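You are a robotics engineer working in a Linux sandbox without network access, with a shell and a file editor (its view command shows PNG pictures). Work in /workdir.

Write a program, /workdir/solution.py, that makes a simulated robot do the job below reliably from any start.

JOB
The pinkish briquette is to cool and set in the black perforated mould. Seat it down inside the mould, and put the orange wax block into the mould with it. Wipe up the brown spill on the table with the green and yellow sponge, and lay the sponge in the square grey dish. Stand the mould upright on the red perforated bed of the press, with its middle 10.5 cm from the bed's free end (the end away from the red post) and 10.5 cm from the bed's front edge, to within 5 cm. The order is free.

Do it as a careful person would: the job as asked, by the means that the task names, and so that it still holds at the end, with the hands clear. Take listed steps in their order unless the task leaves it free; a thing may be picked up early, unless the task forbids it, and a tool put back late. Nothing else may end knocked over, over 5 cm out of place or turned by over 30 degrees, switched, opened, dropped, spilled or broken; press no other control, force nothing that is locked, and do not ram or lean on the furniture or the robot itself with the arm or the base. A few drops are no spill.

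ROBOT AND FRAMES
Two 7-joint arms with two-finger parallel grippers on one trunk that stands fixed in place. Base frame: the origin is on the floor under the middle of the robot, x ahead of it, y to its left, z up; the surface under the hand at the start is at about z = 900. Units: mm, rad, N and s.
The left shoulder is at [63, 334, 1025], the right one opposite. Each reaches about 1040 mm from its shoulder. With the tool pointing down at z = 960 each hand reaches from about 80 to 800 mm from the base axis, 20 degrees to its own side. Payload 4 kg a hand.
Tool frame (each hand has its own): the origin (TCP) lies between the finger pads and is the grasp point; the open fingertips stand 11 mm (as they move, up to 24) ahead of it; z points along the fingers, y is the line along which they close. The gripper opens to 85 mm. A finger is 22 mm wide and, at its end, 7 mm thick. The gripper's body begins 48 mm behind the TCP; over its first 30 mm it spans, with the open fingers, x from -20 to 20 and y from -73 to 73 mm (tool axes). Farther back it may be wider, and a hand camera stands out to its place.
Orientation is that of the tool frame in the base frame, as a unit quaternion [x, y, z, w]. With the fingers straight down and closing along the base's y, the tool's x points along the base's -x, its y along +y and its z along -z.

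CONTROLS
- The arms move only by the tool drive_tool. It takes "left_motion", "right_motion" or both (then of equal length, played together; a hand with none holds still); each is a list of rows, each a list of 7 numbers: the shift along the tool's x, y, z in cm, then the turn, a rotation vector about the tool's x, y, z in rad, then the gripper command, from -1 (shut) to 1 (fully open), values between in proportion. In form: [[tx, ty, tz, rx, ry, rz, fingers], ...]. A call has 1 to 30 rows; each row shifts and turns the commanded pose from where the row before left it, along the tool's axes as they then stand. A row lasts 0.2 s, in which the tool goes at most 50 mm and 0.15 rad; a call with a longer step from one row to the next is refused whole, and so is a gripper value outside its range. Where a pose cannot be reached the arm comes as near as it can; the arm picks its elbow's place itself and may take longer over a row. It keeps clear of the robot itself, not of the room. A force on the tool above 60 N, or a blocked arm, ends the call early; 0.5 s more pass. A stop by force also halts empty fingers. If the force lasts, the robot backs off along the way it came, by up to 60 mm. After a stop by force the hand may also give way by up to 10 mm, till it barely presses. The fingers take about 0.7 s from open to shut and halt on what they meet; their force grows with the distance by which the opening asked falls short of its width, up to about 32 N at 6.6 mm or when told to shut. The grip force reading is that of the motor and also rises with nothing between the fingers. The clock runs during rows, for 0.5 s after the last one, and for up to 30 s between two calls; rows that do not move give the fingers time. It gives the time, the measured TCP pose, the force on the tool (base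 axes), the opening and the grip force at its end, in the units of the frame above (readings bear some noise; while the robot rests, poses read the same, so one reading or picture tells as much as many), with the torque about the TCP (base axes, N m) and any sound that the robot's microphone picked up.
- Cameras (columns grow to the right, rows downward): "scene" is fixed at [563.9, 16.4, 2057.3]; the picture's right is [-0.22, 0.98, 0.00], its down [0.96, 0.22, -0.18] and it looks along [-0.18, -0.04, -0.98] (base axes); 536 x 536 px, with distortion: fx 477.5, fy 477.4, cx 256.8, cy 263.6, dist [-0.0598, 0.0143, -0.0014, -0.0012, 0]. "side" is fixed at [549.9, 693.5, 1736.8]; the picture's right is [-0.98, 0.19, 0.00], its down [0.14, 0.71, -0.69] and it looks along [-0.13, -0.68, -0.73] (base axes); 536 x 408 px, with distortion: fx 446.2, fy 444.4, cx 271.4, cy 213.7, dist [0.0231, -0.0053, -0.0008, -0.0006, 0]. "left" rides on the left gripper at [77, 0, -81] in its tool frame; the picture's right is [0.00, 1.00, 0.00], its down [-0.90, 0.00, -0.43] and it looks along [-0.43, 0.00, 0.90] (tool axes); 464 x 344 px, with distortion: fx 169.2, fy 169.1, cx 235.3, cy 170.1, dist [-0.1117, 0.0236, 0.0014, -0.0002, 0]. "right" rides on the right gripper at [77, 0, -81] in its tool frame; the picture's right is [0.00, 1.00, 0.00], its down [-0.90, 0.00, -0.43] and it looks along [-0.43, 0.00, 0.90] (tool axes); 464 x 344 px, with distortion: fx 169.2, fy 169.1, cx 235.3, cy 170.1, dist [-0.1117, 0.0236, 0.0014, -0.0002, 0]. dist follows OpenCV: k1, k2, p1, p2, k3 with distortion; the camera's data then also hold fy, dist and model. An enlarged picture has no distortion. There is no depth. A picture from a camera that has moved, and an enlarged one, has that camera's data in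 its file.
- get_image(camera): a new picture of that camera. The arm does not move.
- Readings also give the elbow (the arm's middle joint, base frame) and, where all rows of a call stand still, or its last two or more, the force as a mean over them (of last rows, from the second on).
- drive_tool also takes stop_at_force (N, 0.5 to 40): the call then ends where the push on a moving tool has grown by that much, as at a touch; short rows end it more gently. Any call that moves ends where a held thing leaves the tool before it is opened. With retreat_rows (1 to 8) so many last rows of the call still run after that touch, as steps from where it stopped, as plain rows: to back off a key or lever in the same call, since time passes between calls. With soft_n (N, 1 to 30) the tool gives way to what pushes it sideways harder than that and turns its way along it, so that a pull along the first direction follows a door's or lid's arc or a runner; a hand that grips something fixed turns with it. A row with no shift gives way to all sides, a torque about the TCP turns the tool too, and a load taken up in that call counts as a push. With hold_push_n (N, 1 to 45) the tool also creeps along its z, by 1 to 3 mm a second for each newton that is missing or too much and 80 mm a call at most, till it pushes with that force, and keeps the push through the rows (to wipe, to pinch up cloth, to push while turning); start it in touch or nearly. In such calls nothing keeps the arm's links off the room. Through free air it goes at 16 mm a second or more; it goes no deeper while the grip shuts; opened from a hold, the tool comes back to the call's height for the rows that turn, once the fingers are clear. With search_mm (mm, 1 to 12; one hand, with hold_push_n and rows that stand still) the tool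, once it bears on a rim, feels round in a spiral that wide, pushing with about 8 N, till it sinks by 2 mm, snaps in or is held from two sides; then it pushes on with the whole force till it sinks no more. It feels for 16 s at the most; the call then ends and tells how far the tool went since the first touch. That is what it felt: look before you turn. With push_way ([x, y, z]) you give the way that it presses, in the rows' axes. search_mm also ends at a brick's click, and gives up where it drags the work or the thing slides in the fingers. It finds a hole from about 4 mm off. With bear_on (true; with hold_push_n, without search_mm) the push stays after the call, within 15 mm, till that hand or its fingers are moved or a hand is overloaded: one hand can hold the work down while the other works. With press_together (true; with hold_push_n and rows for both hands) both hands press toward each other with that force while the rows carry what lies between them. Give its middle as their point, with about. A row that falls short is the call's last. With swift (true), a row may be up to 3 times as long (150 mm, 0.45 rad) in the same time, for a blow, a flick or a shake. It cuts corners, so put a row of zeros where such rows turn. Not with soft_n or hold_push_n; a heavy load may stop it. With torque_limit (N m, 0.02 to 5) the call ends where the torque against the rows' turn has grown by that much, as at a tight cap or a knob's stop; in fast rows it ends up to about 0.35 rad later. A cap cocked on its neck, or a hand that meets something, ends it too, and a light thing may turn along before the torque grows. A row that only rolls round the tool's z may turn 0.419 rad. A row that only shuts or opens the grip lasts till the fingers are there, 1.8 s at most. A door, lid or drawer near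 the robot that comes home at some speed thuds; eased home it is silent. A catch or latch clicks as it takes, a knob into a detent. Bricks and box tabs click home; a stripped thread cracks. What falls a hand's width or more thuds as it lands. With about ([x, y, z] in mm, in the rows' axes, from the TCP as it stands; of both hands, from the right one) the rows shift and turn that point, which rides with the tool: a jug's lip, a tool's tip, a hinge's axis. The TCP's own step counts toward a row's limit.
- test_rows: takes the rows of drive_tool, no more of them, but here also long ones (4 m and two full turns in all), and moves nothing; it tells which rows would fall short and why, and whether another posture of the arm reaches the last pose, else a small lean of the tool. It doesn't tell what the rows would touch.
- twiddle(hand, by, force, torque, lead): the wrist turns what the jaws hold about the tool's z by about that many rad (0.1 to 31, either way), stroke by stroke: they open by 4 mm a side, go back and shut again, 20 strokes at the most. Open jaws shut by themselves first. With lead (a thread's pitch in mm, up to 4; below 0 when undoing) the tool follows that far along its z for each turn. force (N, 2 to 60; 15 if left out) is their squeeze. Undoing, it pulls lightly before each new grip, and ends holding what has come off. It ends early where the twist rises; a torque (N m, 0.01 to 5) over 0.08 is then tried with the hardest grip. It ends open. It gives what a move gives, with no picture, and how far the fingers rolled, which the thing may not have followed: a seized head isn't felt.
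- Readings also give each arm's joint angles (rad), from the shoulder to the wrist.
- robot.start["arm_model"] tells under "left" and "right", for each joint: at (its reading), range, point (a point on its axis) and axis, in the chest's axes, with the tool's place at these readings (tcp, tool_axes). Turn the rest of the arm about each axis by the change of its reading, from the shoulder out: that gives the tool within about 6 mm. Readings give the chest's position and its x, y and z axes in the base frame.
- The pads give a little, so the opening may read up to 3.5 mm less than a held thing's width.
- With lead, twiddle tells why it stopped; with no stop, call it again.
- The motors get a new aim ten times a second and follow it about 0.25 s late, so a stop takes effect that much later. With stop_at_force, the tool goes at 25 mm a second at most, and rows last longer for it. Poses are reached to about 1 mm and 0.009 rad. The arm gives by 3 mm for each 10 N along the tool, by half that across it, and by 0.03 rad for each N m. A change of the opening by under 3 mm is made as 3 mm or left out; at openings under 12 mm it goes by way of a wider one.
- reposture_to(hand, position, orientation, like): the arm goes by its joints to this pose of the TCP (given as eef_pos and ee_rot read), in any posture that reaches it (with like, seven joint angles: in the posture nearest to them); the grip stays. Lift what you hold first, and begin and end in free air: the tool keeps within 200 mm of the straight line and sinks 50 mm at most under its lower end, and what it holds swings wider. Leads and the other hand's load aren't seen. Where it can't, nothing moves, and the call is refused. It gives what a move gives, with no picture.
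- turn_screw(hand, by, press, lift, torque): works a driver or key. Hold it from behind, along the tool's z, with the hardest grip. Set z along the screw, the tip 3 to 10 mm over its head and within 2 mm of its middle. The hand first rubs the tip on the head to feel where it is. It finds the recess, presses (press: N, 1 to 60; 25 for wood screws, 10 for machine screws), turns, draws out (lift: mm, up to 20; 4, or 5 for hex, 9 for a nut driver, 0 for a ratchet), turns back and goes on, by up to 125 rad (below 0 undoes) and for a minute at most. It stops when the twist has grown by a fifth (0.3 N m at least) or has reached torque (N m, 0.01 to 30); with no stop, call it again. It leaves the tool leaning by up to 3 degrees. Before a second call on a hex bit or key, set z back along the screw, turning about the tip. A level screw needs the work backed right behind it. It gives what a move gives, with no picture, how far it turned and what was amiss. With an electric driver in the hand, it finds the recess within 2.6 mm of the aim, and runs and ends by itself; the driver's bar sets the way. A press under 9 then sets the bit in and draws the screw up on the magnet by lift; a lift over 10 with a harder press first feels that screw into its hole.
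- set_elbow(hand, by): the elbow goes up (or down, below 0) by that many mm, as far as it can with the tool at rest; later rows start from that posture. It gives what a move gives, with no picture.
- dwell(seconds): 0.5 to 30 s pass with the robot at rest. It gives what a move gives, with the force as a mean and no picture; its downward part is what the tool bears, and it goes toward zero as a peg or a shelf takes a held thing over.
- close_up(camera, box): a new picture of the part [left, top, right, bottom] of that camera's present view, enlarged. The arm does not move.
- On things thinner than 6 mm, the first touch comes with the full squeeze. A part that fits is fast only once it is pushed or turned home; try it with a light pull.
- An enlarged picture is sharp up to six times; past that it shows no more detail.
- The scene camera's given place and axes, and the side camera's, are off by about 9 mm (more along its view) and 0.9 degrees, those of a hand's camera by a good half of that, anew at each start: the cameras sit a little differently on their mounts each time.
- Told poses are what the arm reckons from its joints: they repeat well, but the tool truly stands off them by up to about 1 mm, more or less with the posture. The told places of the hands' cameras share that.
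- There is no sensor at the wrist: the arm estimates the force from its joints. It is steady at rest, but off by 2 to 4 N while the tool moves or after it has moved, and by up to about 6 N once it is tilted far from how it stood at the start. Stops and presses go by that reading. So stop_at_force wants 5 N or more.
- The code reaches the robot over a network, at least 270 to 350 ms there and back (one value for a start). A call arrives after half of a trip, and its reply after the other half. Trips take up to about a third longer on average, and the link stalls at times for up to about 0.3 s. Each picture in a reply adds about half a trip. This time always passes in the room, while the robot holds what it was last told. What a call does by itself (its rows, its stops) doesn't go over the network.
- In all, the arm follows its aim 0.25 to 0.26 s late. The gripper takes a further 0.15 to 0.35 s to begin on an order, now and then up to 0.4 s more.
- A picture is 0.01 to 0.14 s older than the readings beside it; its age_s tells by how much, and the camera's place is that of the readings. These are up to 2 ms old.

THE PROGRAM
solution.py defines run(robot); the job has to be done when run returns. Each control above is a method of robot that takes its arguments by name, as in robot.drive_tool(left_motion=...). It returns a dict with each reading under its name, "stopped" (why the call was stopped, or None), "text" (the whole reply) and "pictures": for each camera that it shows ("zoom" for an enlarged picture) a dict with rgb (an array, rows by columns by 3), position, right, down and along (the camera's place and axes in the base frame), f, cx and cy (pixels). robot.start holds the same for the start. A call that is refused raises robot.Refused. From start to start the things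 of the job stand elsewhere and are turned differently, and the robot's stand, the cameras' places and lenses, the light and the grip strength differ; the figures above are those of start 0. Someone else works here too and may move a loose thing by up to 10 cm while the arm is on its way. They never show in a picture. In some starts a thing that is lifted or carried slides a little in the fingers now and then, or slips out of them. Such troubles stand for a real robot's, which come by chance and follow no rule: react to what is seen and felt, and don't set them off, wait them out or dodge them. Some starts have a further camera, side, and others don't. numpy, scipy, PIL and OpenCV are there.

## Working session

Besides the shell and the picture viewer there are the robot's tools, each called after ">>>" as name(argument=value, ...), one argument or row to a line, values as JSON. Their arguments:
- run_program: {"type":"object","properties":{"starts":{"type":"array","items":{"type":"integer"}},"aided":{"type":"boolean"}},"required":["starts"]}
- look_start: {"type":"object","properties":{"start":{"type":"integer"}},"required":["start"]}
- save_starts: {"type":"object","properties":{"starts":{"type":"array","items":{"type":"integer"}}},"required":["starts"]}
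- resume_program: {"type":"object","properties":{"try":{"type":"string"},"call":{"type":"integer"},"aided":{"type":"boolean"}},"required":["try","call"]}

Start 0 reads:
t: 0.0
left_eef_pos: [325.4, 188.3, 1222.1]
left_ee_rot: [0.001, 1.0, 0.0, -0.001]
left_wrist_force: [0.0, 0.0, 0.0]
left_wrist_torque: [0.0, 0.0, 0.0]
left_opening: 85.3
left_grasp_force: 0.0
left_joint angles: [0.709, -0.009, 0.22, 1.302, 0.002, 1.85, 2.655]
left_elbow: [62.0, 336.3, 1446.1]
right_eef_pos: [342.6, -156.6, 1190.9]
right_ee_rot: [0.001, 1.0, 0.0, 0.0]
right_wrist_force: [0.0, 0.0, 0.0]
right_wrist_torque: [0.0, 0.0, 0.0]
right_opening: 85.3
right_grasp_force: 0.1
right_joint angles: [0.545, 0.052, -0.003, 1.34, 0.002, 1.749, 2.594]
right_elbow: [82.0, -322.9, 1445.0]
chest position: [0.0, -0.1, 1024.8]
chest axes: [[1.0, -0.0002, 0.0], [0.0002, 1.0, 0.0], [0.0, 0.0, 1.0]]
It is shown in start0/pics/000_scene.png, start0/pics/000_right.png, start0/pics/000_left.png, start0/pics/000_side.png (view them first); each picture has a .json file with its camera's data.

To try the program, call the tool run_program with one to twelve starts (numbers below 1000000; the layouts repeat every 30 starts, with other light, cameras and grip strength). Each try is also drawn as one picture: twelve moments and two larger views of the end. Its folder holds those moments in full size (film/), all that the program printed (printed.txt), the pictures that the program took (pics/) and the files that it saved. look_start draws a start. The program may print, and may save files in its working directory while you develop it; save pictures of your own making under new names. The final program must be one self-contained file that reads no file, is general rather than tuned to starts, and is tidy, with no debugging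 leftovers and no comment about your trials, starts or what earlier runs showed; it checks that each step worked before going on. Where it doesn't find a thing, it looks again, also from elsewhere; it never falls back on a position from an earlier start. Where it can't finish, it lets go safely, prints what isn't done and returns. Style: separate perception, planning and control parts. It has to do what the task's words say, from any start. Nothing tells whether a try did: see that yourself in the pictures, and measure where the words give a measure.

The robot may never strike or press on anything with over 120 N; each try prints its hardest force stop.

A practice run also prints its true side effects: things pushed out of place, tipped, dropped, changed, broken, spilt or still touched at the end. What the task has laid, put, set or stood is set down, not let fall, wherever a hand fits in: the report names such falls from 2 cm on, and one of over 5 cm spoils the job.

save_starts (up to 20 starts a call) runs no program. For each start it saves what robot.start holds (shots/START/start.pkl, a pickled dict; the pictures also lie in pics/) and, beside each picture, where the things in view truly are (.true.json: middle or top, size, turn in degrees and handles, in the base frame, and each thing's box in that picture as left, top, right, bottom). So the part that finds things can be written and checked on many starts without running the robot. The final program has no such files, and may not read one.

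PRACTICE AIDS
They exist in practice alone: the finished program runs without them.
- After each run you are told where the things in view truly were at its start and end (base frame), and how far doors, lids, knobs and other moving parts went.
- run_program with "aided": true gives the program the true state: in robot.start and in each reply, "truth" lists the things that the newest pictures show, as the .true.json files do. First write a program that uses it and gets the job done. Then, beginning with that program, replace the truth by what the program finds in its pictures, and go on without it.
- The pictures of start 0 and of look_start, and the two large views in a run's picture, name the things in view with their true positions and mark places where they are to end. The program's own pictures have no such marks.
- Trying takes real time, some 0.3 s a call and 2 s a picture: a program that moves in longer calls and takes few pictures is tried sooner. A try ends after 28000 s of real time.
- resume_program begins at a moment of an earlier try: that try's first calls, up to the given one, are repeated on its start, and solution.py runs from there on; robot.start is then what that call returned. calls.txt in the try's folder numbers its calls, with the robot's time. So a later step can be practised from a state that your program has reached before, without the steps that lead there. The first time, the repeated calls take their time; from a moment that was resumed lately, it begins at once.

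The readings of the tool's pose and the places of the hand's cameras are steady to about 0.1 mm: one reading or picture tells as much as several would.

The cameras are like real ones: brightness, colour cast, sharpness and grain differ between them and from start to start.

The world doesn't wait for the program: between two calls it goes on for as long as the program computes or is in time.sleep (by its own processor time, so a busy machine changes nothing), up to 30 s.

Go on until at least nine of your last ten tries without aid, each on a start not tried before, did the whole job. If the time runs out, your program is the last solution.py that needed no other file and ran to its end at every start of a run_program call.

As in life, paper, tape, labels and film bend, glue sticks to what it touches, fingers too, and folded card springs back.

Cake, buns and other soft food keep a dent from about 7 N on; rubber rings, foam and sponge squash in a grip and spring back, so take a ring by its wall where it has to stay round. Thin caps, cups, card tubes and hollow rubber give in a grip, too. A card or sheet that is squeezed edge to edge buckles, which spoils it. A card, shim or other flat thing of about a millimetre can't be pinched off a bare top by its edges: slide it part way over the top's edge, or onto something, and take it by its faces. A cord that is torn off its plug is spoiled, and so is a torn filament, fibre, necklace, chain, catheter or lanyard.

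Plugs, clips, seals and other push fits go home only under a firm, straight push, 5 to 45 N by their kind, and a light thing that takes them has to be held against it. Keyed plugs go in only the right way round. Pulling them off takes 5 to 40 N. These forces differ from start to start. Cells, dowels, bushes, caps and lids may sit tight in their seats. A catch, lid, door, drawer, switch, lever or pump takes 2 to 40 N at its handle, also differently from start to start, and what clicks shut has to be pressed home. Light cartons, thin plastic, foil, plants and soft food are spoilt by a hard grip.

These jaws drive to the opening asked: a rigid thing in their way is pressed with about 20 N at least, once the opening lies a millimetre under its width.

```bash
cd /workdir; ls -laR . | head -50; cat start0/pics/*.json; nproc; free -g; python3 -c "import cv2, scipy, numpy; print(cv2.__version__, scipy.__version__, numpy.__version__)"; pip list 2>/dev/null
```

```text
.:
total 16
drwxr-xr-x  4 agent agent 4096 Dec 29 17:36 .
drwxr-xr-x 22 root  root  4096 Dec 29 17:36 ..
drwxr-xr-x  2 agent agent 4096 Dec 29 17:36 pics
drwxr-xr-x  3 agent agent 4096 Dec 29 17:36 start0

./pics:
total 8
drwxr-xr-x 2 agent agent 4096 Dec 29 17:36 .
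drwxr-xr-x 4 agent agent 4096 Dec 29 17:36 ..

./start0:
total 12
drwxr-xr-x 3 agent agent 4096 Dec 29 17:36 .
drwxr-xr-x 4 agent agent 4096 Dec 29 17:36 ..
drwxr-xr-x 2 agent agent 4096 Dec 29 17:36 pics

./start0/pics:
total 1236
drwxr-xr-x 2 agent agent   4096 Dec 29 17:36 .
drwxr-xr-x 3 agent agent   4096 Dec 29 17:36 ..
-rw-r--r-- 1 agent agent    270 Jan  1  1970 000_left.json
-rw-r--r-- 1 agent agent 224787 Jan  1  1970 000_left.png
-rw-r--r-- 1 agent agent    273 Jan  1  1970 000_right.json
-rw-r--r-- 1 agent agent 243627 Jan  1  1970 000_right.png
-rw-r--r-- 1 agent agent    274 Jan  1  1970 000_scene.json
-rw-r--r-- 1 agent agent 432227 Jan  1  1970 000_scene.png
-rw-r--r-- 1 agent agent    276 Jan  1  1970 000_side.json
-rw-r--r-- 1 agent agent 333945 Jan  1  1970 000_side.png
{"position": [248.0, 188.6, 1303.1], "right": [0.0008, 1.0, -0.0001], "down": [0.9028, -0.0007, 0.43], "along": [0.43, -0.0004, -0.9028], "f": 169.2, "cx": 235.3, "cy": 170.1, "fy": 169.1, "dist": [-0.1117, 0.0236, 0.0014, -0.0002, 0], "model": "radial", "age_s": 0.099}{"position": [265.6, -156.4, 1272.5], "right": [0.0007, 1.0, -0.0013], "down": [0.902, -0.0001, 0.4317], "along": [0.4317, -0.0014, -0.902], "f": 169.2, "cx": 235.3, "cy": 170.1, "fy": 169.1, "dist": [-0.1117, 0.0236, 0.0014, -0.0002, 0], "model": "radial", "age_s": 0.094}{"position": [563.9, 16.4, 2057.3], "right": [-0.2191, 0.9757, 0.0], "down": [0.9591, 0.2154, -0.1837], "along": [-0.1792, -0.0402, -0.983], "f": 477.5, "cx": 256.8, "cy": 263.6, "fy": 477.4, "dist": [-0.0598, 0.0143, -0.0014, -0.0012, 0], "model": "radial", "age_s": 0.094}{"position": [549.9, 693.5, 1736.8], "right": [-0.9822, 0.1879, 0.0], "down": [0.1364, 0.7129, -0.6878], "along": [-0.1292, -0.6756, -0.7259], "f": 446.2, "cx": 271.4, "cy": 213.7, "fy":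 444.4, "dist": [0.0231, -0.0053, -0.0008, -0.0006, 0], "model": "radial", "age_s": 0.118}2
               total        used        free      shared  buff/cache   available
Mem:               3           0           3           0           0           3
Swap:              0           0           0
4.12.0 1.16.1 2.3.5
```

View /workdir/start0/pics/000_scene.png

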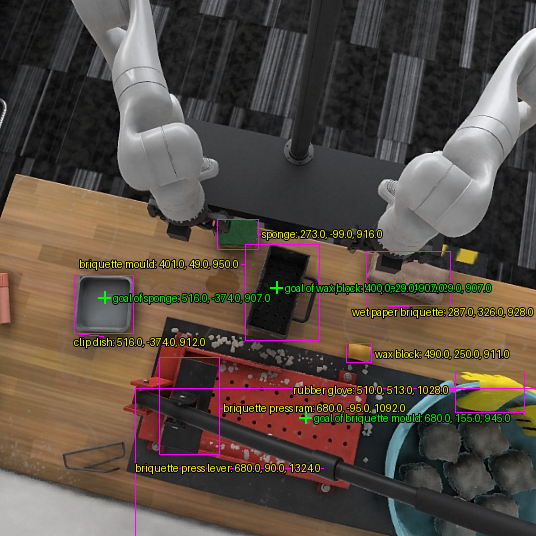

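View /workdir/start0/pics/000_side.png

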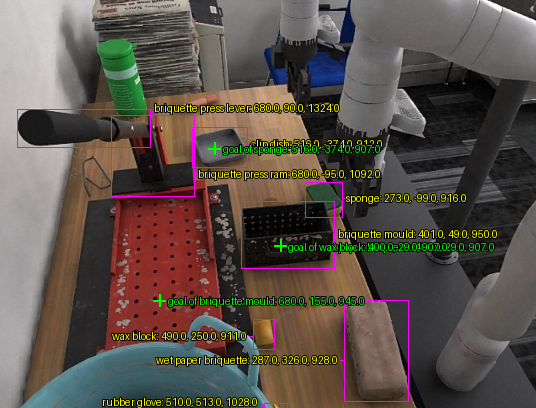

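View /workdir/start0/pics/000_left.png

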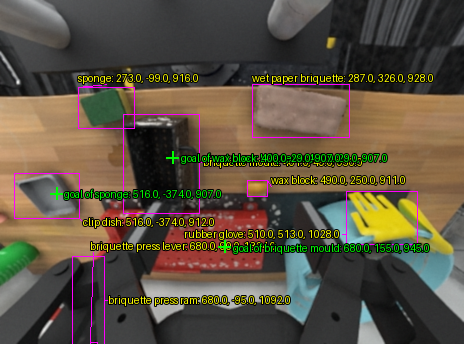

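View /workdir/start0/pics/000_right.png

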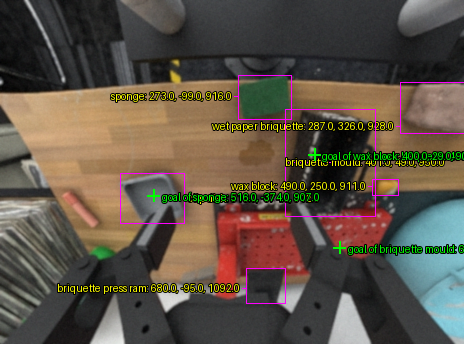

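>>> save_starts(
  starts=[0,1,2,3,4,5,6,7,8,9,10,11,12,13,14,15,16,17,18,19],
)

```text
shots/0: start.pkl, pics/000_scene.true.json, pics/000_right.true.json, pics/000_left.true.json, pics/000_side.true.json
shots/1: start.pkl, pics/000_scene.true.json, pics/000_right.true.json, pics/000_left.true.json, pics/000_side.true.json
shots/2: start.pkl, pics/000_scene.true.json, pics/000_right.true.json, pics/000_left.true.json, pics/000_side.true.json
shots/3: start.pkl, pics/000_scene.true.json, pics/000_right.true.json, pics/000_left.true.json, pics/000_side.true.json
shots/4: start.pkl, pics/000_scene.true.json, pics/000_right.true.json, pics/000_left.true.json, pics/000_side.true.json
shots/5: start.pkl, pics/000_scene.true.json, pics/000_right.true.json, pics/000_left.true.json, pics/000_side.true.json
shots/6: start.pkl, pics/000_scene.true.json, pics/000_right.true.json, pics/000_left.true.json, pics/000_side.true.json
shots/7: start.pkl, pics/000_scene.true.json, pics/000_right.true.json, pics/000_left.true.json, pics/000_side.true.json
shots/8: start.pkl, pics/000_scene.true.json, pics/000_right.true.json, pics/000_left.true.json, pics/000_side.true.json
shots/9: start.pkl, pics/000_scene.true.json, pics/000_right.true.json, pics/000_left.true.json, pics/000_side.true.json
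shots/10: start.pkl, pics/000_scene.true.json, pics/000_right.true.json, pics/000_left.true.json, pics/000_side.true.json
shots/11: start.pkl, pics/000_scene.true.json, pics/000_right.true.json, pics/000_left.true.json, pics/000_side.true.json
shots/12: start.pkl, pics/000_scene.true.json, pics/000_right.true.json, pics/000_left.true.json, pics/000_side.true.json
shots/13: start.pkl, pics/000_scene.true.json, pics/000_right.true.json, pics/000_left.true.json, pics/000_side.true.json
shots/14: start.pkl, pics/000_scene.true.json, pics/000_right.true.json, pics/000_left.true.json, pics/000_side.true.json
shots/15: start.pkl, pics/000_scene.true.json, pics/000_right.true.json, pics/000_left.true.json, pics/000_side.true.json
shots/16: start.pkl, pics/000_scene.true.json, pics/000_right.true.json, pics/000_left.true.json, pics/000_side.true.json
shots/17: start.pkl, pics/000_scene.true.json, pics/000_right.true.json, pics/000_left.true.json, pics/000_side.true.json
shots/18: start.pkl, pics/000_scene.true.json, pics/000_right.true.json, pics/000_left.true.json, pics/000_side.true.json
shots/19: start.pkl, pics/000_scene.true.json, pics/000_right.true.json, pics/000_left.true.json, pics/000_side.true.json
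```

```bash
cd /workdir; ls shots/0 shots/0/pics; cat shots/0/pics/000_scene.true.json; echo; python3 -c "
import pickle, pprint
s=pickle.load(open('shots/0/start.pkl','rb'))
for k,v in s.items():
    if k=='pictures':
        for c,p in v.items():
            print(c,{a:(b if a!='rgb' else b.shape) for a,b in p.items()})
    else:
        print(k, v)
"
```

```text
shots/0:
pics
start.pkl

shots/0/pics:
000_left.json
000_left.png
000_left.true.json
000_right.json
000_right.png
000_right.true.json
000_scene.json
000_scene.png
000_scene.true.json
000_side.json
000_side.png
000_side.true.json
{"time_s": 0.0, "things": [{"name": "wet paper briquette", "centre": [287.0, 326.0, 928.0], "size": [80.0, 178.0, 57.0], "yaw": -7.0, "tilt": 0, "foot_top_z": [900.0, 957.0], "box": [366, 251, 450, 305]}, {"name": "briquette mould", "centre": [401.0, 49.0, 950.0], "size": [136.0, 196.0, 100.0], "yaw": -94.0, "tilt": 0, "foot_top_z": [900.0, 1000.0], "handles": [[405.0, 109.0, 980.0]], "box": [245, 244, 319, 340]}, {"name": "wax block", "centre": [490.0, 250.0, 911.0], "size": [50.0, 35.0, 22.0], "yaw": -90.0, "tilt": 0, "foot_top_z": [900.0, 922.0], "box": [346, 343, 371, 362]}, {"name": "sponge", "centre": [273.0, -99.0, 916.0], "corners": [[311.0, -138.0, 903.0], [294.0, -50.0, 903.0], [235.0, -60.0, 903.0], [251.0, -148.0, 917.0]], "top_z": 932.0, "box": [217, 219, 258, 249]}, {"name": "clip dish", "centre": [516.0, -374.0, 912.0], "size": [130.0, 130.0, 25.0], "yaw": 11.0, "tilt": 0, "foot_top_z": [900.0, 925.0], "box": [74, 275, 133, 333]}, {"name": "press loading bed", "top": [680.0, 155.0, 945.0], "size": [200.0, 200.0], "yaw": -90.0}, {"name": "briquette press ram", "centre": [680.0, -95.0, 1092.0], "moves": "slides", "axis": [0.0, 0.0, -1.0], "now": 0.0, "shut_open": [-2.0,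 50.0], "box": [159, 357, 219, 454]}, {"name": "briquette press lever", "centre": [680.0, 90.0, 1324.0], "handles": [[680.0, 308.0, 1481.0]], "moves": "turns", "axis": [-1.0, 0.0, 0.0], "pivot": [680.0, -180.0, 1132.0], "now": -0.0, "shut_open": [0.0, 38.0], "box": [135, 388, 542, 550]}, {"name": "rubber glove", "centre": [510.0, 513.0, 1028.0], "corners": [[561.0, 475.0, 974.0], [547.0, 567.0, 973.0], [474.0, 558.0, 975.0], [505.0, 447.0, 1063.0]], "top_z": 1084.0, "own_corners": [[547.0, 567.0, 973.0], [555.0, 469.0, 973.0], [485.0, 480.0, 952.0], [474.0, 558.0, 975.0]], "lies_open": 0.35, "box": [455, 371, 524, 412]}]}
stopped None
text t: 0.0
left_eef_pos: [325.4, 188.3, 1222.1]
left_ee_rot: [0.001, 1.0, 0.0, -0.001]
left_wrist_force: [0.0, 0.0, 0.0]
left_wrist_torque: [0.0, 0.0, 0.0]
left_opening: 85.3
left_grasp_force: 0.0
left_joint angles: [0.709, -0.009, 0.22, 1.302, 0.002, 1.85, 2.655]
left_elbow: [62.0, 336.3, 1446.1]
right_eef_pos: [342.6, -156.6, 1190.9]
right_ee_rot: [0.001, 1.0, 0.0, 0.0]
right_wrist_force: [0.0, 0.0, 0.0]
right_wrist_torque: [0.0, 0.0, 0.0]
right_opening: 85.3
right_grasp_force: 0.1
right_joint angles: [0.545, 0.052, -0.003, 1.34, 0.002, 1.749, 2.594]
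right_elbow: [82.0, -322.9, 1445.0]
chest position: [0.0, -0.1, 1024.8]
chest axes: [[1.0, -0.0002, 0.0], [0.0002, 1.0, 0.0], [0.0, 0.0, 1.0]]
t 0.0
left_eef_pos [325.4, 188.3, 1222.1]
left_ee_rot [0.001, 1.0, 0.0, -0.001]
left_wrist_force [0.0, 0.0, 0.0]
left_wrist_torque [0.0, 0.0, 0.0]
left_opening 85.3
left_grasp_force 0.0
left_joint angles [0.709, -0.009, 0.22, 1.302, 0.002, 1.85, 2.655]
left_elbow [62.0, 336.3, 1446.1]
right_eef_pos [342.6, -156.6, 1190.9]
right_ee_rot [0.001, 1.0, 0.0, 0.0]
right_wrist_force [0.0, 0.0, 0.0]
right_wrist_torque [0.0, 0.0, 0.0]
right_opening 85.3
right_grasp_force 0.1
right_joint angles [0.545, 0.052, -0.003, 1.34, 0.002, 1.749, 2.594]
right_elbow [82.0, -322.9, 1445.0]
chest position [0.0, -0.1, 1024.8]
chest axes [[1.0, -0.0002, 0.0], [0.0002, 1.0, 0.0], [0.0, 0.0, 1.0]]
scene {'position': array([ 563.9,   16.4, 2057.3]), 'right': array([-0.2191,  0.9757,  0.    ]), 'down': array([ 0.9591,  0.2154, -0.1837]), 'along': array([-0.1792, -0.0402, -0.983 ]), 'f': 477.5, 'cx': 256.8, 'cy': 263.6, 'fy': 477.4, 'dist': array([-0.0598,  0.0143, -0.0014, -0.0012,  0.    ]), 'model': 'radial', 'age_s': 0.094, 'rgb': (536, 536, 3)}
right {'position': array([ 265.6, -156.4, 1272.5]), 'right': array([ 7.0e-04,  1.0e+00, -1.3e-03]), 'down': array([ 9.020e-01, -1.000e-04,  4.317e-01]), 'along': array([ 0.4317, -0.0014, -0.902 ]), 'f': 169.2, 'cx': 235.3, 'cy': 170.1, 'fy': 169.1, 'dist': array([-0.1117,  0.0236,  0.0014, -0.0002,  0.    ]), 'model': 'radial', 'age_s': 0.094, 'rgb': (344, 464, 3)}
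left {'position': array([ 248. ,  188.6, 1303.1]), 'right': array([ 8.e-04,  1.e+00, -1.e-04]), 'down': array([ 9.028e-01, -7.000e-04,  4.300e-01]), 'along': array([ 4.300e-01, -4.000e-04, -9.028e-01]), 'f': 169.2, 'cx': 235.3, 'cy': 170.1, 'fy': 169.1, 'dist': array([-0.1117,  0.0236,  0.0014, -0.0002,  0.    ]), 'model': 'radial', 'age_s': 0.099, 'rgb': (344, 464, 3)}
side {'position': array([ 549.9,  693.5, 1736.8]), 'right': array([-0.9822,  0.1879,  0.    ]), 'down': array([ 0.1364,  0.7129, -0.6878]), 'along': array([-0.1292, -0.6756, -0.7259]), 'f': 446.2, 'cx': 271.4, 'cy': 213.7, 'fy': 444.4, 'dist': array([ 0.0231, -0.0053, -0.0008, -0.0006,  0.    ]), 'model': 'radial', 'age_s': 0.118, 'rgb': (408, 536, 3)}
arm_model {'left': {'at': [0.70825, -0.00908, 0.21991, 1.30219, 0.00227, 1.84953, 2.65534], 'range': [[-3.05433, 3.05433], [-2.19911, 2.19911], [-3.05433, 3.05433], [0.03491, 2.53073], [-3.05433, 3.05433], [-2.04204, 2.04204], [-3.05433, 3.05433]], 'point': [[60.0, 330.0, -128.4], [63.5, 334.1, 0.0], [66.2, 340.2, 210.4], [61.8, 335.8, 420.8], [235.8, 236.2, 477.9], [325.8, 188.3, 506.9], [325.5, 188.3, 339.4]], 'axis': [[0.0, 0.0, -1.0], [0.6505, 0.7595, 0.0], [-0.0069, 0.0059, 1.0], [0.4692, 0.8831, -0.002], [0.8496, -0.4507, 0.2739], [0.4686, 0.8834, 0.0003], [-0.001, 0.0008, -1.0]], 'slides': [False, False, False, False, False, False, False], 'tcp': [325.4, 188.4, 197.4], 'tool_axes': [[-1.0, 0.0014, 0.001], [0.0014, 1.0, 0.0008], [-0.001, 0.0008, -1.0]]}, 'right': {'at': [0.54384, 0.05271, -0.00419, 1.34024, 0.00105, 1.74812, 2.59304], 'range': [[-3.05433, 3.05433], [-2.19911, 2.19911], [-3.05433, 3.05433], [0.03491, 2.53073], [-3.05433, 3.05433], [-2.04204, 2.04204], [-3.05433, 3.05433]], 'point': [[60.0, -330.0, -128.4], [62.8, -334.6, 0.0], [75.6, -334.3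, 210.1], [81.7, -323.1, 420.2], [253.5, -210.8, 457.1], [342.5, -156.4, 475.8], [342.5, -156.3, 308.3]], 'axis': [[0.0, 0.0, 1.0], [-0.5174, 0.8558, 0.0], [-0.0451, -0.0273, -0.9986], [-0.5209, 0.8536, 0.0002], [-0.8402, -0.5126, -0.1769], [-0.5207, 0.8537, -0.0009], [-0.0009, 0.0005, 1.0]], 'slides': [False, False, False, False, False, False, False], 'tcp': [342.6, -156.4, 166.3], 'tool_axes': [[-1.0, 0.0009, -0.0009], [0.0009, 1.0, -0.0005], [0.0009, -0.0005, -1.0]]}}
```

```bash
cd /workdir; mkdir -p dev; cat > dev/tab.py <<'E'
import json,glob,pickle,sys
import numpy as np
for i in range(30):
    try: s=pickle.load(open(f'shots/{i}/start.pkl','rb'))
    except: continue
    th={}
    for f in glob.glob(f'shots/{i}/pics/*.true.json'):
        for t in json.load(open(f))['things']: th[t['name']]=t
    print('==',i,list(s['pictures']) if 'pictures' in s else [k for k in s if k in('scene','side')], s['left_eef_pos'], s['right_eef_pos'], s['chest position'], 'cam', s['scene']['position'] if 'scene' in s else s['pictures']['scene']['position'])
    for n,t in th.items():
        t={k:v for k,v in t.items() if k not in('name','box','tilt','moves','now','shut_open','own_corners')}
        if n in('rubber glove','briquette press ram'): continue
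        print('   ',n,t)
E
python3 dev/tab.py
python3 - <<'E'
import cv2,numpy as np
for k in range(2):
  ims=[cv2.resize(cv2.imread(f'/workdir/shots/{i}/pics/000_scene.png'),(536,536)) for i in range(k*9,k*9+9)]
  cv2.imwrite(f'/workdir/dev/m{k}.png',np.vstack([np.hstack(ims[j*3:j*3+3]) for j in range(3)]))
E
```

```text
== 0 ['scene', 'right', 'left', 'side'] [325.4, 188.3, 1222.1] [342.6, -156.6, 1190.9] [0.0, -0.1, 1024.8] cam [ 563.9   16.4 2057.3]
    wet paper briquette {'centre': [287.0, 326.0, 928.0], 'size': [80.0, 178.0, 57.0], 'yaw': -7.0, 'foot_top_z': [900.0, 957.0]}
    briquette mould {'centre': [401.0, 49.0, 950.0], 'size': [136.0, 196.0, 100.0], 'yaw': -94.0, 'foot_top_z': [900.0, 1000.0], 'handles': [[405.0, 109.0, 980.0]]}
    wax block {'centre': [490.0, 250.0, 911.0], 'size': [50.0, 35.0, 22.0], 'yaw': -90.0, 'foot_top_z': [900.0, 922.0]}
    sponge {'centre': [273.0, -99.0, 916.0], 'corners': [[311.0, -138.0, 903.0], [294.0, -50.0, 903.0], [235.0, -60.0, 903.0], [251.0, -148.0, 917.0]], 'top_z': 932.0}
    clip dish {'centre': [516.0, -374.0, 912.0], 'size': [130.0, 130.0, 25.0], 'yaw': 11.0, 'foot_top_z': [900.0, 925.0]}
    press loading bed {'top': [680.0, 155.0, 945.0], 'size': [200.0, 200.0], 'yaw': -90.0}
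    briquette press lever {'centre': [680.0, 90.0, 1324.0], 'handles': [[680.0, 308.0, 1481.0]], 'axis': [-1.0, 0.0, 0.0], 'pivot': [680.0, -180.0, 1132.0]}
== 1 ['scene', 'right', 'left', 'side'] [346.7, 146.6, 1191.6] [363.7, -97.0, 1190.9] [-0.1, -0.1, 1024.9] cam [ 865.4  138.3 2060.9]
    wet paper briquette {'centre': [421.0, 430.0, 928.0], 'size': [80.0, 178.0, 57.0], 'yaw': 171.0, 'foot_top_z': [900.0, 957.0]}
    briquette mould {'centre': [488.0, 90.0, 950.0], 'size': [136.0, 196.0, 100.0], 'yaw': -77.0, 'foot_top_z': [900.0, 1000.0], 'handles': [[475.0, 149.0, 980.0]]}
    wax block {'centre': [590.0, 300.0, 911.0], 'size': [50.0, 35.0, 22.0], 'yaw': -90.0, 'foot_top_z': [900.0, 922.0]}
    sponge {'centre': [452.0, -264.0, 916.0], 'corners': [[497.0, -294.0, 917.0], [496.0, -234.0, 903.0], [407.0, -235.0, 903.0], [408.0, -295.0, 903.0]], 'top_z': 932.0}
    clip dish {'centre': [437.0, -408.0, 912.0], 'size': [130.0, 130.0, 25.0], 'yaw': 85.0, 'foot_top_z': [900.0, 925.0]}
    press loading bed {'top': [780.0, 205.0, 945.0], 'size': [200.0, 200.0], 'yaw': -90.0}
== 2 ['scene', 'right', 'left', 'side'] [337.7, 165.2, 1191.3] [339.4, -162.8, 1191.2] [0.2, -0.1, 1024.5] cam [6.4640e+02 1.0000e+00 2.0986e+03]
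    wet paper briquette {'centre': [399.0, 298.0, 928.0], 'size': [80.0, 178.0, 57.0], 'yaw': -34.0, 'foot_top_z': [900.0, 957.0]}
    briquette mould {'centre': [392.0, 73.0, 950.0], 'size': [136.0, 196.0, 100.0], 'yaw': -1.0, 'foot_top_z': [900.0, 1000.0], 'handles': [[332.0, 74.0, 980.0]]}
    wax block {'centre': [590.0, 250.0, 911.0], 'size': [50.0, 35.0, 22.0], 'yaw': -90.0, 'foot_top_z': [900.0, 922.0]}
    sponge {'centre': [565.0, -248.0, 916.0], 'corners': [[606.0, -213.0, 903.0], [548.0, -197.0, 903.0], [524.0, -284.0, 929.0], [582.0, -299.0, 903.0]], 'top_z': 932.0}
    clip dish {'centre': [489.0, -498.0, 912.0], 'size': [130.0, 130.0, 25.0], 'yaw': -120.0, 'foot_top_z': [900.0, 925.0]}
    press loading bed {'top': [780.0, 155.0, 945.0], 'size': [200.0, 200.0], 'yaw': -90.0}
== 3 ['scene', 'right', 'left', 'side'] [347.1, 145.1, 1191.1] [347.8, -143.0, 1190.6] [-0.1, -0.2, 1024.7] cam [ 520.2 -115.  2115.8]
    wet paper briquette {'centre': [328.0, 379.0, 928.0], 'size': [80.0, 178.0, 57.0], 'yaw': 5.0, 'foot_top_z': [900.0, 957.0]}
    briquette mould {'centre': [428.0, 127.0, 950.0], 'size': [136.0, 196.0, 100.0], 'yaw': -89.0, 'foot_top_z': [900.0, 1000.0], 'handles': [[426.0, 187.0, 980.0]]}
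    wax block {'centre': [540.0, 250.0, 911.0], 'size': [50.0, 35.0, 22.0], 'yaw': -90.0, 'foot_top_z': [900.0, 922.0]}
    sponge {'centre': [512.0, -272.0, 916.0], 'corners': [[557.0, -243.0, 903.0], [503.0, -219.0, 903.0], [466.0, -301.0, 917.0], [521.0, -325.0, 903.0]], 'top_z': 932.0}
    clip dish {'centre': [519.0, -458.0, 912.0], 'size': [130.0, 130.0, 25.0], 'yaw': 69.0, 'foot_top_z': [900.0, 925.0]}
    press loading bed {'top': [730.0, 155.0, 945.0], 'size': [200.0, 200.0], 'yaw': -90.0}
    briquette press lever {'centre': [730.0, 90.0, 1324.0], 'handles': [[730.0, 308.0, 1481.0]], 'axis': [-1.0, 0.0, 0.0], 'pivot': [730.0, -180.0, 1132.0]}
== 4 ['scene', 'right', 'left', 'side'] [341.2, 159.1, 1226.4] [346.4, -147.6, 1190.8] [-0.0, 0.0, 1024.8] cam [ 662.3 -352.3 2065.5]
    wet paper briquette {'centre': [367.0, 249.0, 928.0], 'size': [80.0, 178.0, 57.0], 'yaw': 165.0, 'foot_top_z': [900.0, 957.0]}
    briquette mould {'centre': [455.0, 27.0, 950.0], 'size': [136.0, 196.0, 100.0], 'yaw': 97.0, 'foot_top_z': [900.0, 1000.0], 'handles': [[462.0, -33.0, 980.0]]}
    wax block {'centre': [540.0, 200.0, 911.0], 'size': [50.0, 35.0, 22.0], 'yaw': -90.0, 'foot_top_z': [900.0, 922.0]}
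    sponge {'centre': [381.0, -336.0, 916.0], 'corners': [[434.0, -330.0, 903.0], [396.0, -284.0, 903.0], [327.0, -342.0, 917.0], [366.0, -388.0, 903.0]], 'top_z': 932.0}
    clip dish {'centre': [712.0, -401.0, 912.0], 'size': [130.0, 130.0, 25.0], 'yaw': 31.0, 'foot_top_z': [900.0, 925.0]}
    press loading bed {'top': [730.0, 105.0, 945.0], 'size': [200.0, 200.0], 'yaw': -90.0}
    briquette press lever {'centre': [730.0, 40.0, 1324.0], 'handles': [[730.0, 258.0, 1481.0]], 'axis': [-1.0, 0.0, 0.0], 'pivot': [730.0, -230.0, 1132.0]}
== 5 ['scene', 'right', 'left', 'side'] [335.3, 169.8, 1191.1] [334.4, -171.6, 1190.4] [-0.0, 0.0, 1024.7] cam [ 615.7 -388.6 2039.1]
    wet paper briquette {'centre': [440.0, 320.0, 928.0], 'size': [80.0, 178.0, 57.0], 'yaw': 0.0, 'foot_top_z': [900.0, 957.0]}
    briquette mould {'centre': [388.0, 63.0, 950.0], 'size': [136.0, 196.0, 100.0], 'yaw': 167.0, 'foot_top_z': [900.0, 1000.0], 'handles': [[446.0, 50.0, 980.0]]}
    wax block {'centre': [540.0, 250.0, 911.0], 'size': [50.0, 35.0, 22.0], 'yaw': -90.0, 'foot_top_z': [900.0, 922.0]}
    sponge {'centre': [389.0, -372.0, 916.0], 'corners': [[439.0, -351.0, 903.0], [389.0, -318.0, 903.0], [339.0, -393.0, 929.0], [389.0, -426.0, 903.0]], 'top_z': 932.0}
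    clip dish {'centre': [656.0, -423.0, 912.0], 'size': [130.0, 130.0, 25.0], 'yaw': 6.0, 'foot_top_z': [900.0, 925.0]}
    press loading bed {'top': [730.0, 155.0, 945.0], 'size': [200.0, 200.0], 'yaw': -90.0}
    briquette press lever {'centre': [730.0, 90.0, 1324.0], 'handles': [[730.0, 308.0, 1481.0]], 'axis': [-1.0, 0.0, 0.0], 'pivot': [730.0, -180.0, 1132.0]}
== 6 ['scene', 'right', 'left', 'side'] [348.1, 141.1, 1190.9] [362.1, -101.8, 1191.0] [0.2, -0.0, 1024.9] cam [ 738.6 -187.6 2048.1]
    wet paper briquette {'centre': [302.0, 330.0, 928.0], 'size': [80.0, 178.0, 57.0], 'yaw': -3.0, 'foot_top_z': [900.0, 957.0]}
    briquette mould {'centre': [400.0, 80.0, 950.0], 'size': [136.0, 196.0, 100.0], 'yaw': 0.0, 'foot_top_z': [900.0, 1000.0], 'handles': [[340.0, 80.0, 980.0]]}
    wax block {'centre': [490.0, 250.0, 911.0], 'size': [50.0, 35.0, 22.0], 'yaw': -90.0, 'foot_top_z': [900.0, 922.0]}
    sponge {'centre': [457.0, -270.0, 916.0], 'corners': [[509.0, -258.0, 903.0], [426.0, -226.0, 917.0], [405.0, -282.0, 903.0], [489.0, -314.0, 903.0]], 'top_z': 932.0}
    clip dish {'centre': [631.0, -368.0, 912.0], 'size': [130.0, 130.0, 25.0], 'yaw': 166.0, 'foot_top_z': [900.0, 925.0]}
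    press loading bed {'top': [680.0, 155.0, 945.0], 'size': [200.0, 200.0], 'yaw': -90.0}
    briquette press lever {'centre': [680.0, 90.0, 1324.0], 'handles': [[680.0, 308.0, 1481.0]], 'axis': [-1.0, 0.0, 0.0], 'pivot': [680.0, -180.0, 1132.0]}
== 7 ['scene', 'right', 'left', 'side'] [357.5, 116.3, 1191.9] [332.1, -176.0, 1190.3] [0.1, -0.1, 1024.8] cam [ 642.8 -297.8 2037.8]
    wet paper briquette {'centre': [440.0, 270.0, 928.0], 'size': [80.0, 178.0, 57.0], 'yaw': 0.0, 'foot_top_z': [900.0, 957.0]}
    briquette mould {'centre': [406.0, 32.0, 950.0], 'size': [136.0, 196.0, 100.0], 'yaw': 99.0, 'foot_top_z': [900.0, 1000.0], 'handles': [[416.0, -27.0, 980.0]]}
    wax block {'centre': [540.0, 200.0, 911.0], 'size': [50.0, 35.0, 22.0], 'yaw': -90.0, 'foot_top_z': [900.0, 922.0]}
    sponge {'centre': [371.0, -318.0, 916.0], 'corners': [[424.0, -306.0, 903.0], [380.0, -265.0, 917.0], [318.0, -330.0, 929.0], [362.0, -371.0, 917.0]], 'top_z': 932.0}
    clip dish {'centre': [544.0, -453.0, 912.0], 'size': [130.0, 130.0, 25.0], 'yaw': -125.0, 'foot_top_z': [900.0, 925.0]}
    press loading bed {'top': [730.0, 105.0, 945.0], 'size': [200.0, 200.0], 'yaw': -90.0}
    briquette press lever {'centre': [730.0, 40.0, 1324.0], 'handles': [[730.0, 258.0, 1481.0]], 'axis': [-1.0, 0.0, 0.0], 'pivot': [730.0, -230.0, 1132.0]}
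== 8 ['scene', 'right', 'left', 'side'] [345.3, 148.6, 1215.4] [334.3, -173.0, 1190.9] [0.1, 0.1, 1024.7] cam [ 500.9  -89.8 2059.4]
    wet paper briquette {'centre': [390.0, 320.0, 928.0], 'size': [80.0, 178.0, 57.0], 'yaw': 0.0, 'foot_top_z': [900.0, 957.0]}
    briquette mould {'centre': [313.0, 59.0, 950.0], 'size': [136.0, 196.0, 100.0], 'yaw': 2.0, 'foot_top_z': [900.0, 1000.0], 'handles': [[253.0, 57.0, 980.0]]}
    wax block {'centre': [490.0, 250.0, 911.0], 'size': [50.0, 35.0, 22.0], 'yaw': -90.0, 'foot_top_z': [900.0, 922.0]}
    sponge {'centre': [314.0, -291.0, 916.0], 'corners': [[368.0, -286.0, 917.0], [330.0, -239.0, 903.0], [260.0, -296.0, 903.0], [298.0, -343.0, 903.0]], 'top_z': 932.0}
    clip dish {'centre': [374.0, -440.0, 912.0], 'size': [130.0, 130.0, 25.0], 'yaw': 105.0, 'foot_top_z': [900.0, 925.0]}
    press loading bed {'top': [680.0, 155.0, 945.0], 'size': [200.0, 200.0], 'yaw': -90.0}
    briquette press lever {'centre': [680.0, 90.0, 1324.0], 'handles': [[680.0, 308.0, 1481.0]], 'axis': [-1.0, 0.0, 0.0], 'pivot': [680.0, -180.0, 1132.0]}
== 9 ['scene', 'right', 'left', 'side'] [354.8, 126.0, 1191.1] [357.0, -118.8, 1190.8] [-0.1, -0.1, 1024.8] cam [ 628.3  -43.7 2072.2]
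    wet paper briquette {'centre': [490.0, 320.0, 928.0], 'size': [80.0, 178.0, 57.0], 'yaw': 0.0, 'foot_top_z': [900.0, 957.0]}
    briquette mould {'centre': [427.0, 57.0, 950.0], 'size': [136.0, 196.0, 100.0], 'yaw': 5.0, 'foot_top_z': [900.0, 1000.0], 'handles': [[367.0, 51.0, 980.0]]}
    wax block {'centre': [590.0, 250.0, 911.0], 'size': [50.0, 35.0, 22.0], 'yaw': -90.0, 'foot_top_z': [900.0, 922.0]}
    sponge {'centre': [403.0, -382.0, 916.0], 'corners': [[451.0, -358.0, 917.0], [399.0, -328.0, 903.0], [355.0, -406.0, 903.0], [407.0, -436.0, 903.0]], 'top_z': 932.0}
    clip dish {'centre': [622.0, -355.0, 912.0], 'size': [130.0, 130.0, 25.0], 'yaw': -20.0, 'foot_top_z': [900.0, 925.0]}
    press loading bed {'top': [780.0, 155.0, 945.0], 'size': [200.0, 200.0], 'yaw': -90.0}
    briquette press lever {'centre': [780.0, 90.0, 1324.0], 'handles': [[780.0, 308.0, 1481.0]], 'axis': [-1.0, 0.0, 0.0], 'pivot': [780.0, -180.0, 1132.0]}
== 10 ['scene', 'right', 'left', 'side'] [357.0, 118.3, 1211.5] [347.0, -146.8, 1216.4] [-0.0, -0.1, 1024.8] cam [ 604.2  126.3 2047.3]
    wet paper briquette {'centre': [440.0, 270.0, 928.0], 'size': [80.0, 178.0, 57.0], 'yaw': 0.0, 'foot_top_z': [900.0, 957.0]}
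    briquette mould {'centre': [457.0, 39.0, 950.0], 'size': [136.0, 196.0, 100.0], 'yaw': 101.0, 'foot_top_z': [900.0, 1000.0], 'handles': [[469.0, -20.0, 980.0]]}
    wax block {'centre': [540.0, 200.0, 911.0], 'size': [50.0, 35.0, 22.0], 'yaw': -90.0, 'foot_top_z': [900.0, 922.0]}
    sponge {'centre': [372.0, -350.0, 916.0], 'corners': [[423.0, -366.0, 929.0], [406.0, -309.0, 917.0], [320.0, -334.0, 903.0], [338.0, -392.0, 917.0]], 'top_z': 932.0}
    clip dish {'centre': [504.0, -526.0, 912.0], 'size': [130.0, 130.0, 25.0], 'yaw': -167.0, 'foot_top_z': [900.0, 925.0]}
    press loading bed {'top': [730.0, 105.0, 945.0], 'size': [200.0, 200.0], 'yaw': -90.0}
    briquette press lever {'centre': [730.0, 40.0, 1324.0], 'handles': [[730.0, 258.0, 1481.0]], 'axis': [-1.0, 0.0, 0.0], 'pivot': [730.0, -230.0, 1132.0]}
== 11 ['scene', 'right', 'left', 'side'] [350.8, 136.6, 1191.1] [334.8, -171.7, 1191.2] [0.1, 0.1, 1024.8] cam [ 829.7  -25.8 2083.5]
    wet paper briquette {'centre': [371.0, 417.0, 928.0], 'size': [80.0, 178.0, 57.0], 'yaw': 13.0, 'foot_top_z': [900.0, 957.0]}
    briquette mould {'centre': [450.0, 80.0, 950.0], 'size': [136.0, 196.0, 100.0], 'yaw': 0.0, 'foot_top_z': [900.0, 1000.0], 'handles': [[390.0, 80.0, 980.0]]}
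    wax block {'centre': [540.0, 250.0, 911.0], 'size': [50.0, 35.0, 22.0], 'yaw': -90.0, 'foot_top_z': [900.0, 922.0]}
    sponge {'centre': [420.0, -427.0, 916.0], 'corners': [[471.0, -411.0, 917.0], [424.0, -373.0, 903.0], [369.0, -444.0, 903.0], [416.0, -481.0, 903.0]], 'top_z': 932.0}
    clip dish {'centre': [665.0, -375.0, 912.0], 'size': [130.0, 130.0, 25.0], 'yaw': 58.0, 'foot_top_z': [900.0, 925.0]}
    press loading bed {'top': [730.0, 155.0, 945.0], 'size': [200.0, 200.0], 'yaw': -90.0}
    briquette press lever {'centre': [730.0, 90.0, 1324.0], 'handles': [[730.0, 308.0, 1481.0]], 'axis': [-1.0, 0.0, 0.0], 'pivot': [730.0, -180.0, 1132.0]}
== 12 ['scene', 'right', 'left', 'side'] [335.0, 171.3, 1191.2] [339.0, -163.4, 1190.8] [0.1, -0.0, 1024.7] cam [ 481.6  291.6 2051.5]
    wet paper briquette {'centre': [402.0, 291.0, 928.0], 'size': [80.0, 178.0, 57.0], 'yaw': -178.0, 'foot_top_z': [900.0, 957.0]}
    briquette mould {'centre': [520.0, 80.0, 950.0], 'size': [136.0, 196.0, 100.0], 'yaw': -178.0, 'foot_top_z': [900.0, 1000.0], 'handles': [[580.0, 82.0, 980.0]]}
    wax block {'centre': [590.0, 250.0, 911.0], 'size': [50.0, 35.0, 22.0], 'yaw': -90.0, 'foot_top_z': [900.0, 922.0]}
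    sponge {'centre': [479.0, -398.0, 916.0], 'corners': [[511.0, -355.0, 917.0], [451.0, -352.0, 903.0], [447.0, -441.0, 903.0], [507.0, -444.0, 903.0]], 'top_z': 932.0}
    clip dish {'centre': [720.0, -380.0, 912.0], 'size': [130.0, 130.0, 25.0], 'yaw': -121.0, 'foot_top_z': [900.0, 925.0]}
    press loading bed {'top': [780.0, 155.0, 945.0], 'size': [200.0, 200.0], 'yaw': -90.0}
== 13 ['scene', 'right', 'left', 'side'] [329.9, 181.7, 1191.4] [365.2, -89.5, 1190.4] [-0.0, -0.1, 1024.8] cam [ 584.  -230.7 2078.5]
    wet paper briquette {'centre': [343.0, 317.0, 928.0], 'size': [80.0, 178.0, 57.0], 'yaw': 156.0, 'foot_top_z': [900.0, 957.0]}
    briquette mould {'centre': [406.0, 79.0, 950.0], 'size': [136.0, 196.0, 100.0], 'yaw': -85.0, 'foot_top_z': [900.0, 1000.0], 'handles': [[401.0, 139.0, 980.0]]}
    wax block {'centre': [540.0, 300.0, 911.0], 'size': [50.0, 35.0, 22.0], 'yaw': -90.0, 'foot_top_z': [900.0, 922.0]}
    sponge {'centre': [339.0, -266.0, 916.0], 'corners': [[388.0, -288.0, 903.0], [341.0, -212.0, 903.0], [290.0, -244.0, 917.0], [337.0, -320.0, 929.0]], 'top_z': 932.0}
    clip dish {'centre': [666.0, -352.0, 912.0], 'size': [130.0, 130.0, 25.0], 'yaw': -25.0, 'foot_top_z': [900.0, 925.0]}
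    press loading bed {'top': [730.0, 205.0, 945.0], 'size': [200.0, 200.0], 'yaw': -90.0}
    briquette press lever {'centre': [730.0, 140.0, 1324.0], 'handles': [[730.0, 358.0, 1481.0]], 'axis': [-1.0, 0.0, 0.0], 'pivot': [730.0, -130.0, 1132.0]}
== 14 ['scene', 'right', 'left', 'side'] [381.8, 257.6, 1191.6] [368.0, -76.4, 1190.7] [0.2, 0.1, 1024.9] cam [ 819.5  134.9 2045.2]
    wet paper briquette {'centre': [341.0, 403.0, 928.0], 'size': [80.0, 178.0, 57.0], 'yaw': 15.0, 'foot_top_z': [900.0, 957.0]}
    briquette mould {'centre': [427.0, 131.0, 950.0], 'size': [136.0, 196.0, 100.0], 'yaw': -1.0, 'foot_top_z': [900.0, 1000.0], 'handles': [[367.0, 132.0, 980.0]]}
    wax block {'centre': [540.0, 300.0, 911.0], 'size': [50.0, 35.0, 22.0], 'yaw': -90.0, 'foot_top_z': [900.0, 922.0]}
    sponge {'centre': [531.0, -276.0, 916.0], 'corners': [[578.0, -249.0, 917.0], [489.0, -243.0, 929.0], [484.0, -303.0, 917.0], [573.0, -309.0, 903.0]], 'top_z': 932.0}
    clip dish {'centre': [538.0, -419.0, 912.0], 'size': [130.0, 130.0, 25.0], 'yaw': 26.0, 'foot_top_z': [900.0, 925.0]}
    press loading bed {'top': [730.0, 205.0, 945.0], 'size': [200.0, 200.0], 'yaw': -90.0}
    briquette press lever {'centre': [730.0, 140.0, 1324.0], 'handles': [[730.0, 358.0, 1481.0]], 'axis': [-1.0, 0.0, 0.0], 'pivot': [730.0, -130.0, 1132.0]}
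== 15 ['scene', 'right', 'left', 'side'] [326.7, 186.5, 1190.9] [369.2, -72.1, 1191.2] [0.1, -0.1, 1025.0] cam [ 595.3   37.1 2131.8]
    wet paper briquette {'centre': [369.0, 399.0, 928.0], 'size': [80.0, 178.0, 57.0], 'yaw': -170.0, 'foot_top_z': [900.0, 957.0]}
    briquette mould {'centre': [435.0, 157.0, 950.0], 'size': [136.0, 196.0, 100.0], 'yaw': 93.0, 'foot_top_z': [900.0, 1000.0], 'handles': [[438.0, 97.0, 980.0]]}
    wax block {'centre': [540.0, 300.0, 911.0], 'size': [50.0, 35.0, 22.0], 'yaw': -90.0, 'foot_top_z': [900.0, 922.0]}
    sponge {'centre': [391.0, -287.0, 916.0], 'corners': [[444.0, -294.0, 903.0], [377.0, -235.0, 917.0], [337.0, -280.0, 903.0], [405.0, -339.0, 903.0]], 'top_z': 932.0}
    clip dish {'centre': [609.0, -415.0, 912.0], 'size': [130.0, 130.0, 25.0], 'yaw': -125.0, 'foot_top_z': [900.0, 925.0]}
    press loading bed {'top': [730.0, 205.0, 945.0], 'size': [200.0, 200.0], 'yaw': -90.0}
    briquette press lever {'centre': [730.0, 140.0, 1324.0], 'handles': [[730.0, 358.0, 1481.0]], 'axis': [-1.0, 0.0, 0.0], 'pivot': [730.0, -130.0, 1132.0]}
== 16 ['scene', 'right', 'left', 'side'] [335.7, 170.3, 1191.3] [360.0, -110.6, 1190.8] [0.1, -0.0, 1024.8] cam [ 711.5 -387.2 2014.3]
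    wet paper briquette {'centre': [490.0, 320.0, 928.0], 'size': [80.0, 178.0, 57.0], 'yaw': 0.0, 'foot_top_z': [900.0, 957.0]}
    briquette mould {'centre': [500.0, 80.0, 950.0], 'size': [136.0, 196.0, 100.0], 'yaw': 0.0, 'foot_top_z': [900.0, 1000.0], 'handles': [[440.0, 80.0, 980.0]]}
    wax block {'centre': [590.0, 250.0, 911.0], 'size': [50.0, 35.0, 22.0], 'yaw': -90.0, 'foot_top_z': [900.0, 922.0]}
    sponge {'centre': [527.0, -274.0, 916.0], 'corners': [[581.0, -277.0, 917.0], [509.0, -223.0, 929.0], [473.0, -271.0, 903.0], [545.0, -325.0, 903.0]], 'top_z': 932.0}
    clip dish {'centre': [724.0, -367.0, 912.0], 'size': [130.0, 130.0, 25.0], 'yaw': -57.0, 'foot_top_z': [900.0, 925.0]}
    press loading bed {'top': [780.0, 155.0, 945.0], 'size': [200.0, 200.0], 'yaw': -90.0}
== 17 ['scene', 'right', 'left', 'side'] [332.8, 174.8, 1191.1] [357.0, -118.4, 1228.6] [0.1, -0.0, 1024.8] cam [ 775.5  168.7 2009.6]
    wet paper briquette {'centre': [440.0, 320.0, 928.0], 'size': [80.0, 178.0, 57.0], 'yaw': 0.0, 'foot_top_z': [900.0, 957.0]}
    briquette mould {'centre': [472.0, 87.0, 950.0], 'size': [136.0, 196.0, 100.0], 'yaw': 177.0, 'foot_top_z': [900.0, 1000.0], 'handles': [[532.0, 83.0, 980.0]]}
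    wax block {'centre': [540.0, 250.0, 911.0], 'size': [50.0, 35.0, 22.0], 'yaw': -90.0, 'foot_top_z': [900.0, 922.0]}
    sponge {'centre': [330.0, -194.0, 916.0], 'corners': [[378.0, -219.0, 917.0], [335.0, -140.0, 929.0], [282.0, -169.0, 917.0], [325.0, -248.0, 903.0]], 'top_z': 932.0}
    clip dish {'centre': [566.0, -414.0, 912.0], 'size': [130.0, 130.0, 25.0], 'yaw': 21.0, 'foot_top_z': [900.0, 925.0]}
    press loading bed {'top': [730.0, 155.0, 945.0], 'size': [200.0, 200.0], 'yaw': -90.0}
    briquette press lever {'centre': [730.0, 90.0, 1324.0], 'handles': [[730.0, 308.0, 1481.0]], 'axis': [-1.0, 0.0, 0.0], 'pivot': [730.0, -180.0, 1132.0]}
== 18 ['scene', 'right', 'left', 'side'] [355.1, 125.2, 1191.3] [338.5, -164.8, 1233.2] [-0.1, -0.0, 1024.9] cam [ 601.8 -346.  2098.4]
    wet paper briquette {'centre': [390.0, 320.0, 928.0], 'size': [80.0, 178.0, 57.0], 'yaw': 0.0, 'foot_top_z': [900.0, 957.0]}
    briquette mould {'centre': [400.0, 80.0, 950.0], 'size': [136.0, 196.0, 100.0], 'yaw': 0.0, 'foot_top_z': [900.0, 1000.0], 'handles': [[340.0, 80.0, 980.0]]}
    wax block {'centre': [490.0, 250.0, 911.0], 'size': [50.0, 35.0, 22.0], 'yaw': -90.0, 'foot_top_z': [900.0, 922.0]}
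    sponge {'centre': [287.0, -329.0, 916.0], 'corners': [[341.0, -333.0, 929.0], [311.0, -281.0, 903.0], [233.0, -325.0, 903.0], [263.0, -377.0, 903.0]], 'top_z': 932.0}
    clip dish {'centre': [626.0, -445.0, 912.0], 'size': [130.0, 130.0, 25.0], 'yaw': 134.0, 'foot_top_z': [900.0, 925.0]}
    press loading bed {'top': [680.0, 155.0, 945.0], 'size': [200.0, 200.0], 'yaw': -90.0}
    briquette press lever {'centre': [680.0, 90.0, 1324.0], 'handles': [[680.0, 308.0, 1481.0]], 'axis': [-1.0, 0.0, 0.0], 'pivot': [680.0, -180.0, 1132.0]}
== 19 ['scene', 'right', 'left', 'side'] [352.4, 133.8, 1191.1] [342.9, -155.3, 1231.8] [-0.1, 0.1, 1024.7] cam [ 398.3  -15.7 2104.3]
    wet paper briquette {'centre': [440.0, 270.0, 928.0], 'size': [80.0, 178.0, 57.0], 'yaw': 0.0, 'foot_top_z': [900.0, 957.0]}
    briquette mould {'centre': [384.0, 3.0, 950.0], 'size': [136.0, 196.0, 100.0], 'yaw': 77.0, 'foot_top_z': [900.0, 1000.0], 'handles': [[371.0, -55.0, 980.0]]}
    wax block {'centre': [540.0, 200.0, 911.0], 'size': [50.0, 35.0, 22.0], 'yaw': -90.0, 'foot_top_z': [900.0, 922.0]}
    sponge {'centre': [425.0, -414.0, 916.0], 'corners': [[462.0, -375.0, 903.0], [403.0, -365.0, 917.0], [388.0, -453.0, 929.0], [447.0, -463.0, 903.0]], 'top_z': 932.0}
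    clip dish {'centre': [678.0, -447.0, 912.0], 'size': [130.0, 130.0, 25.0], 'yaw': 80.0, 'foot_top_z': [900.0, 925.0]}
    press loading bed {'top': [730.0, 105.0, 945.0], 'size': [200.0, 200.0], 'yaw': -90.0}
    briquette press lever {'centre': [730.0, 40.0, 1324.0], 'handles': [[730.0, 258.0, 1481.0]], 'axis': [-1.0, 0.0, 0.0], 'pivot': [730.0, -230.0, 1132.0]}
```

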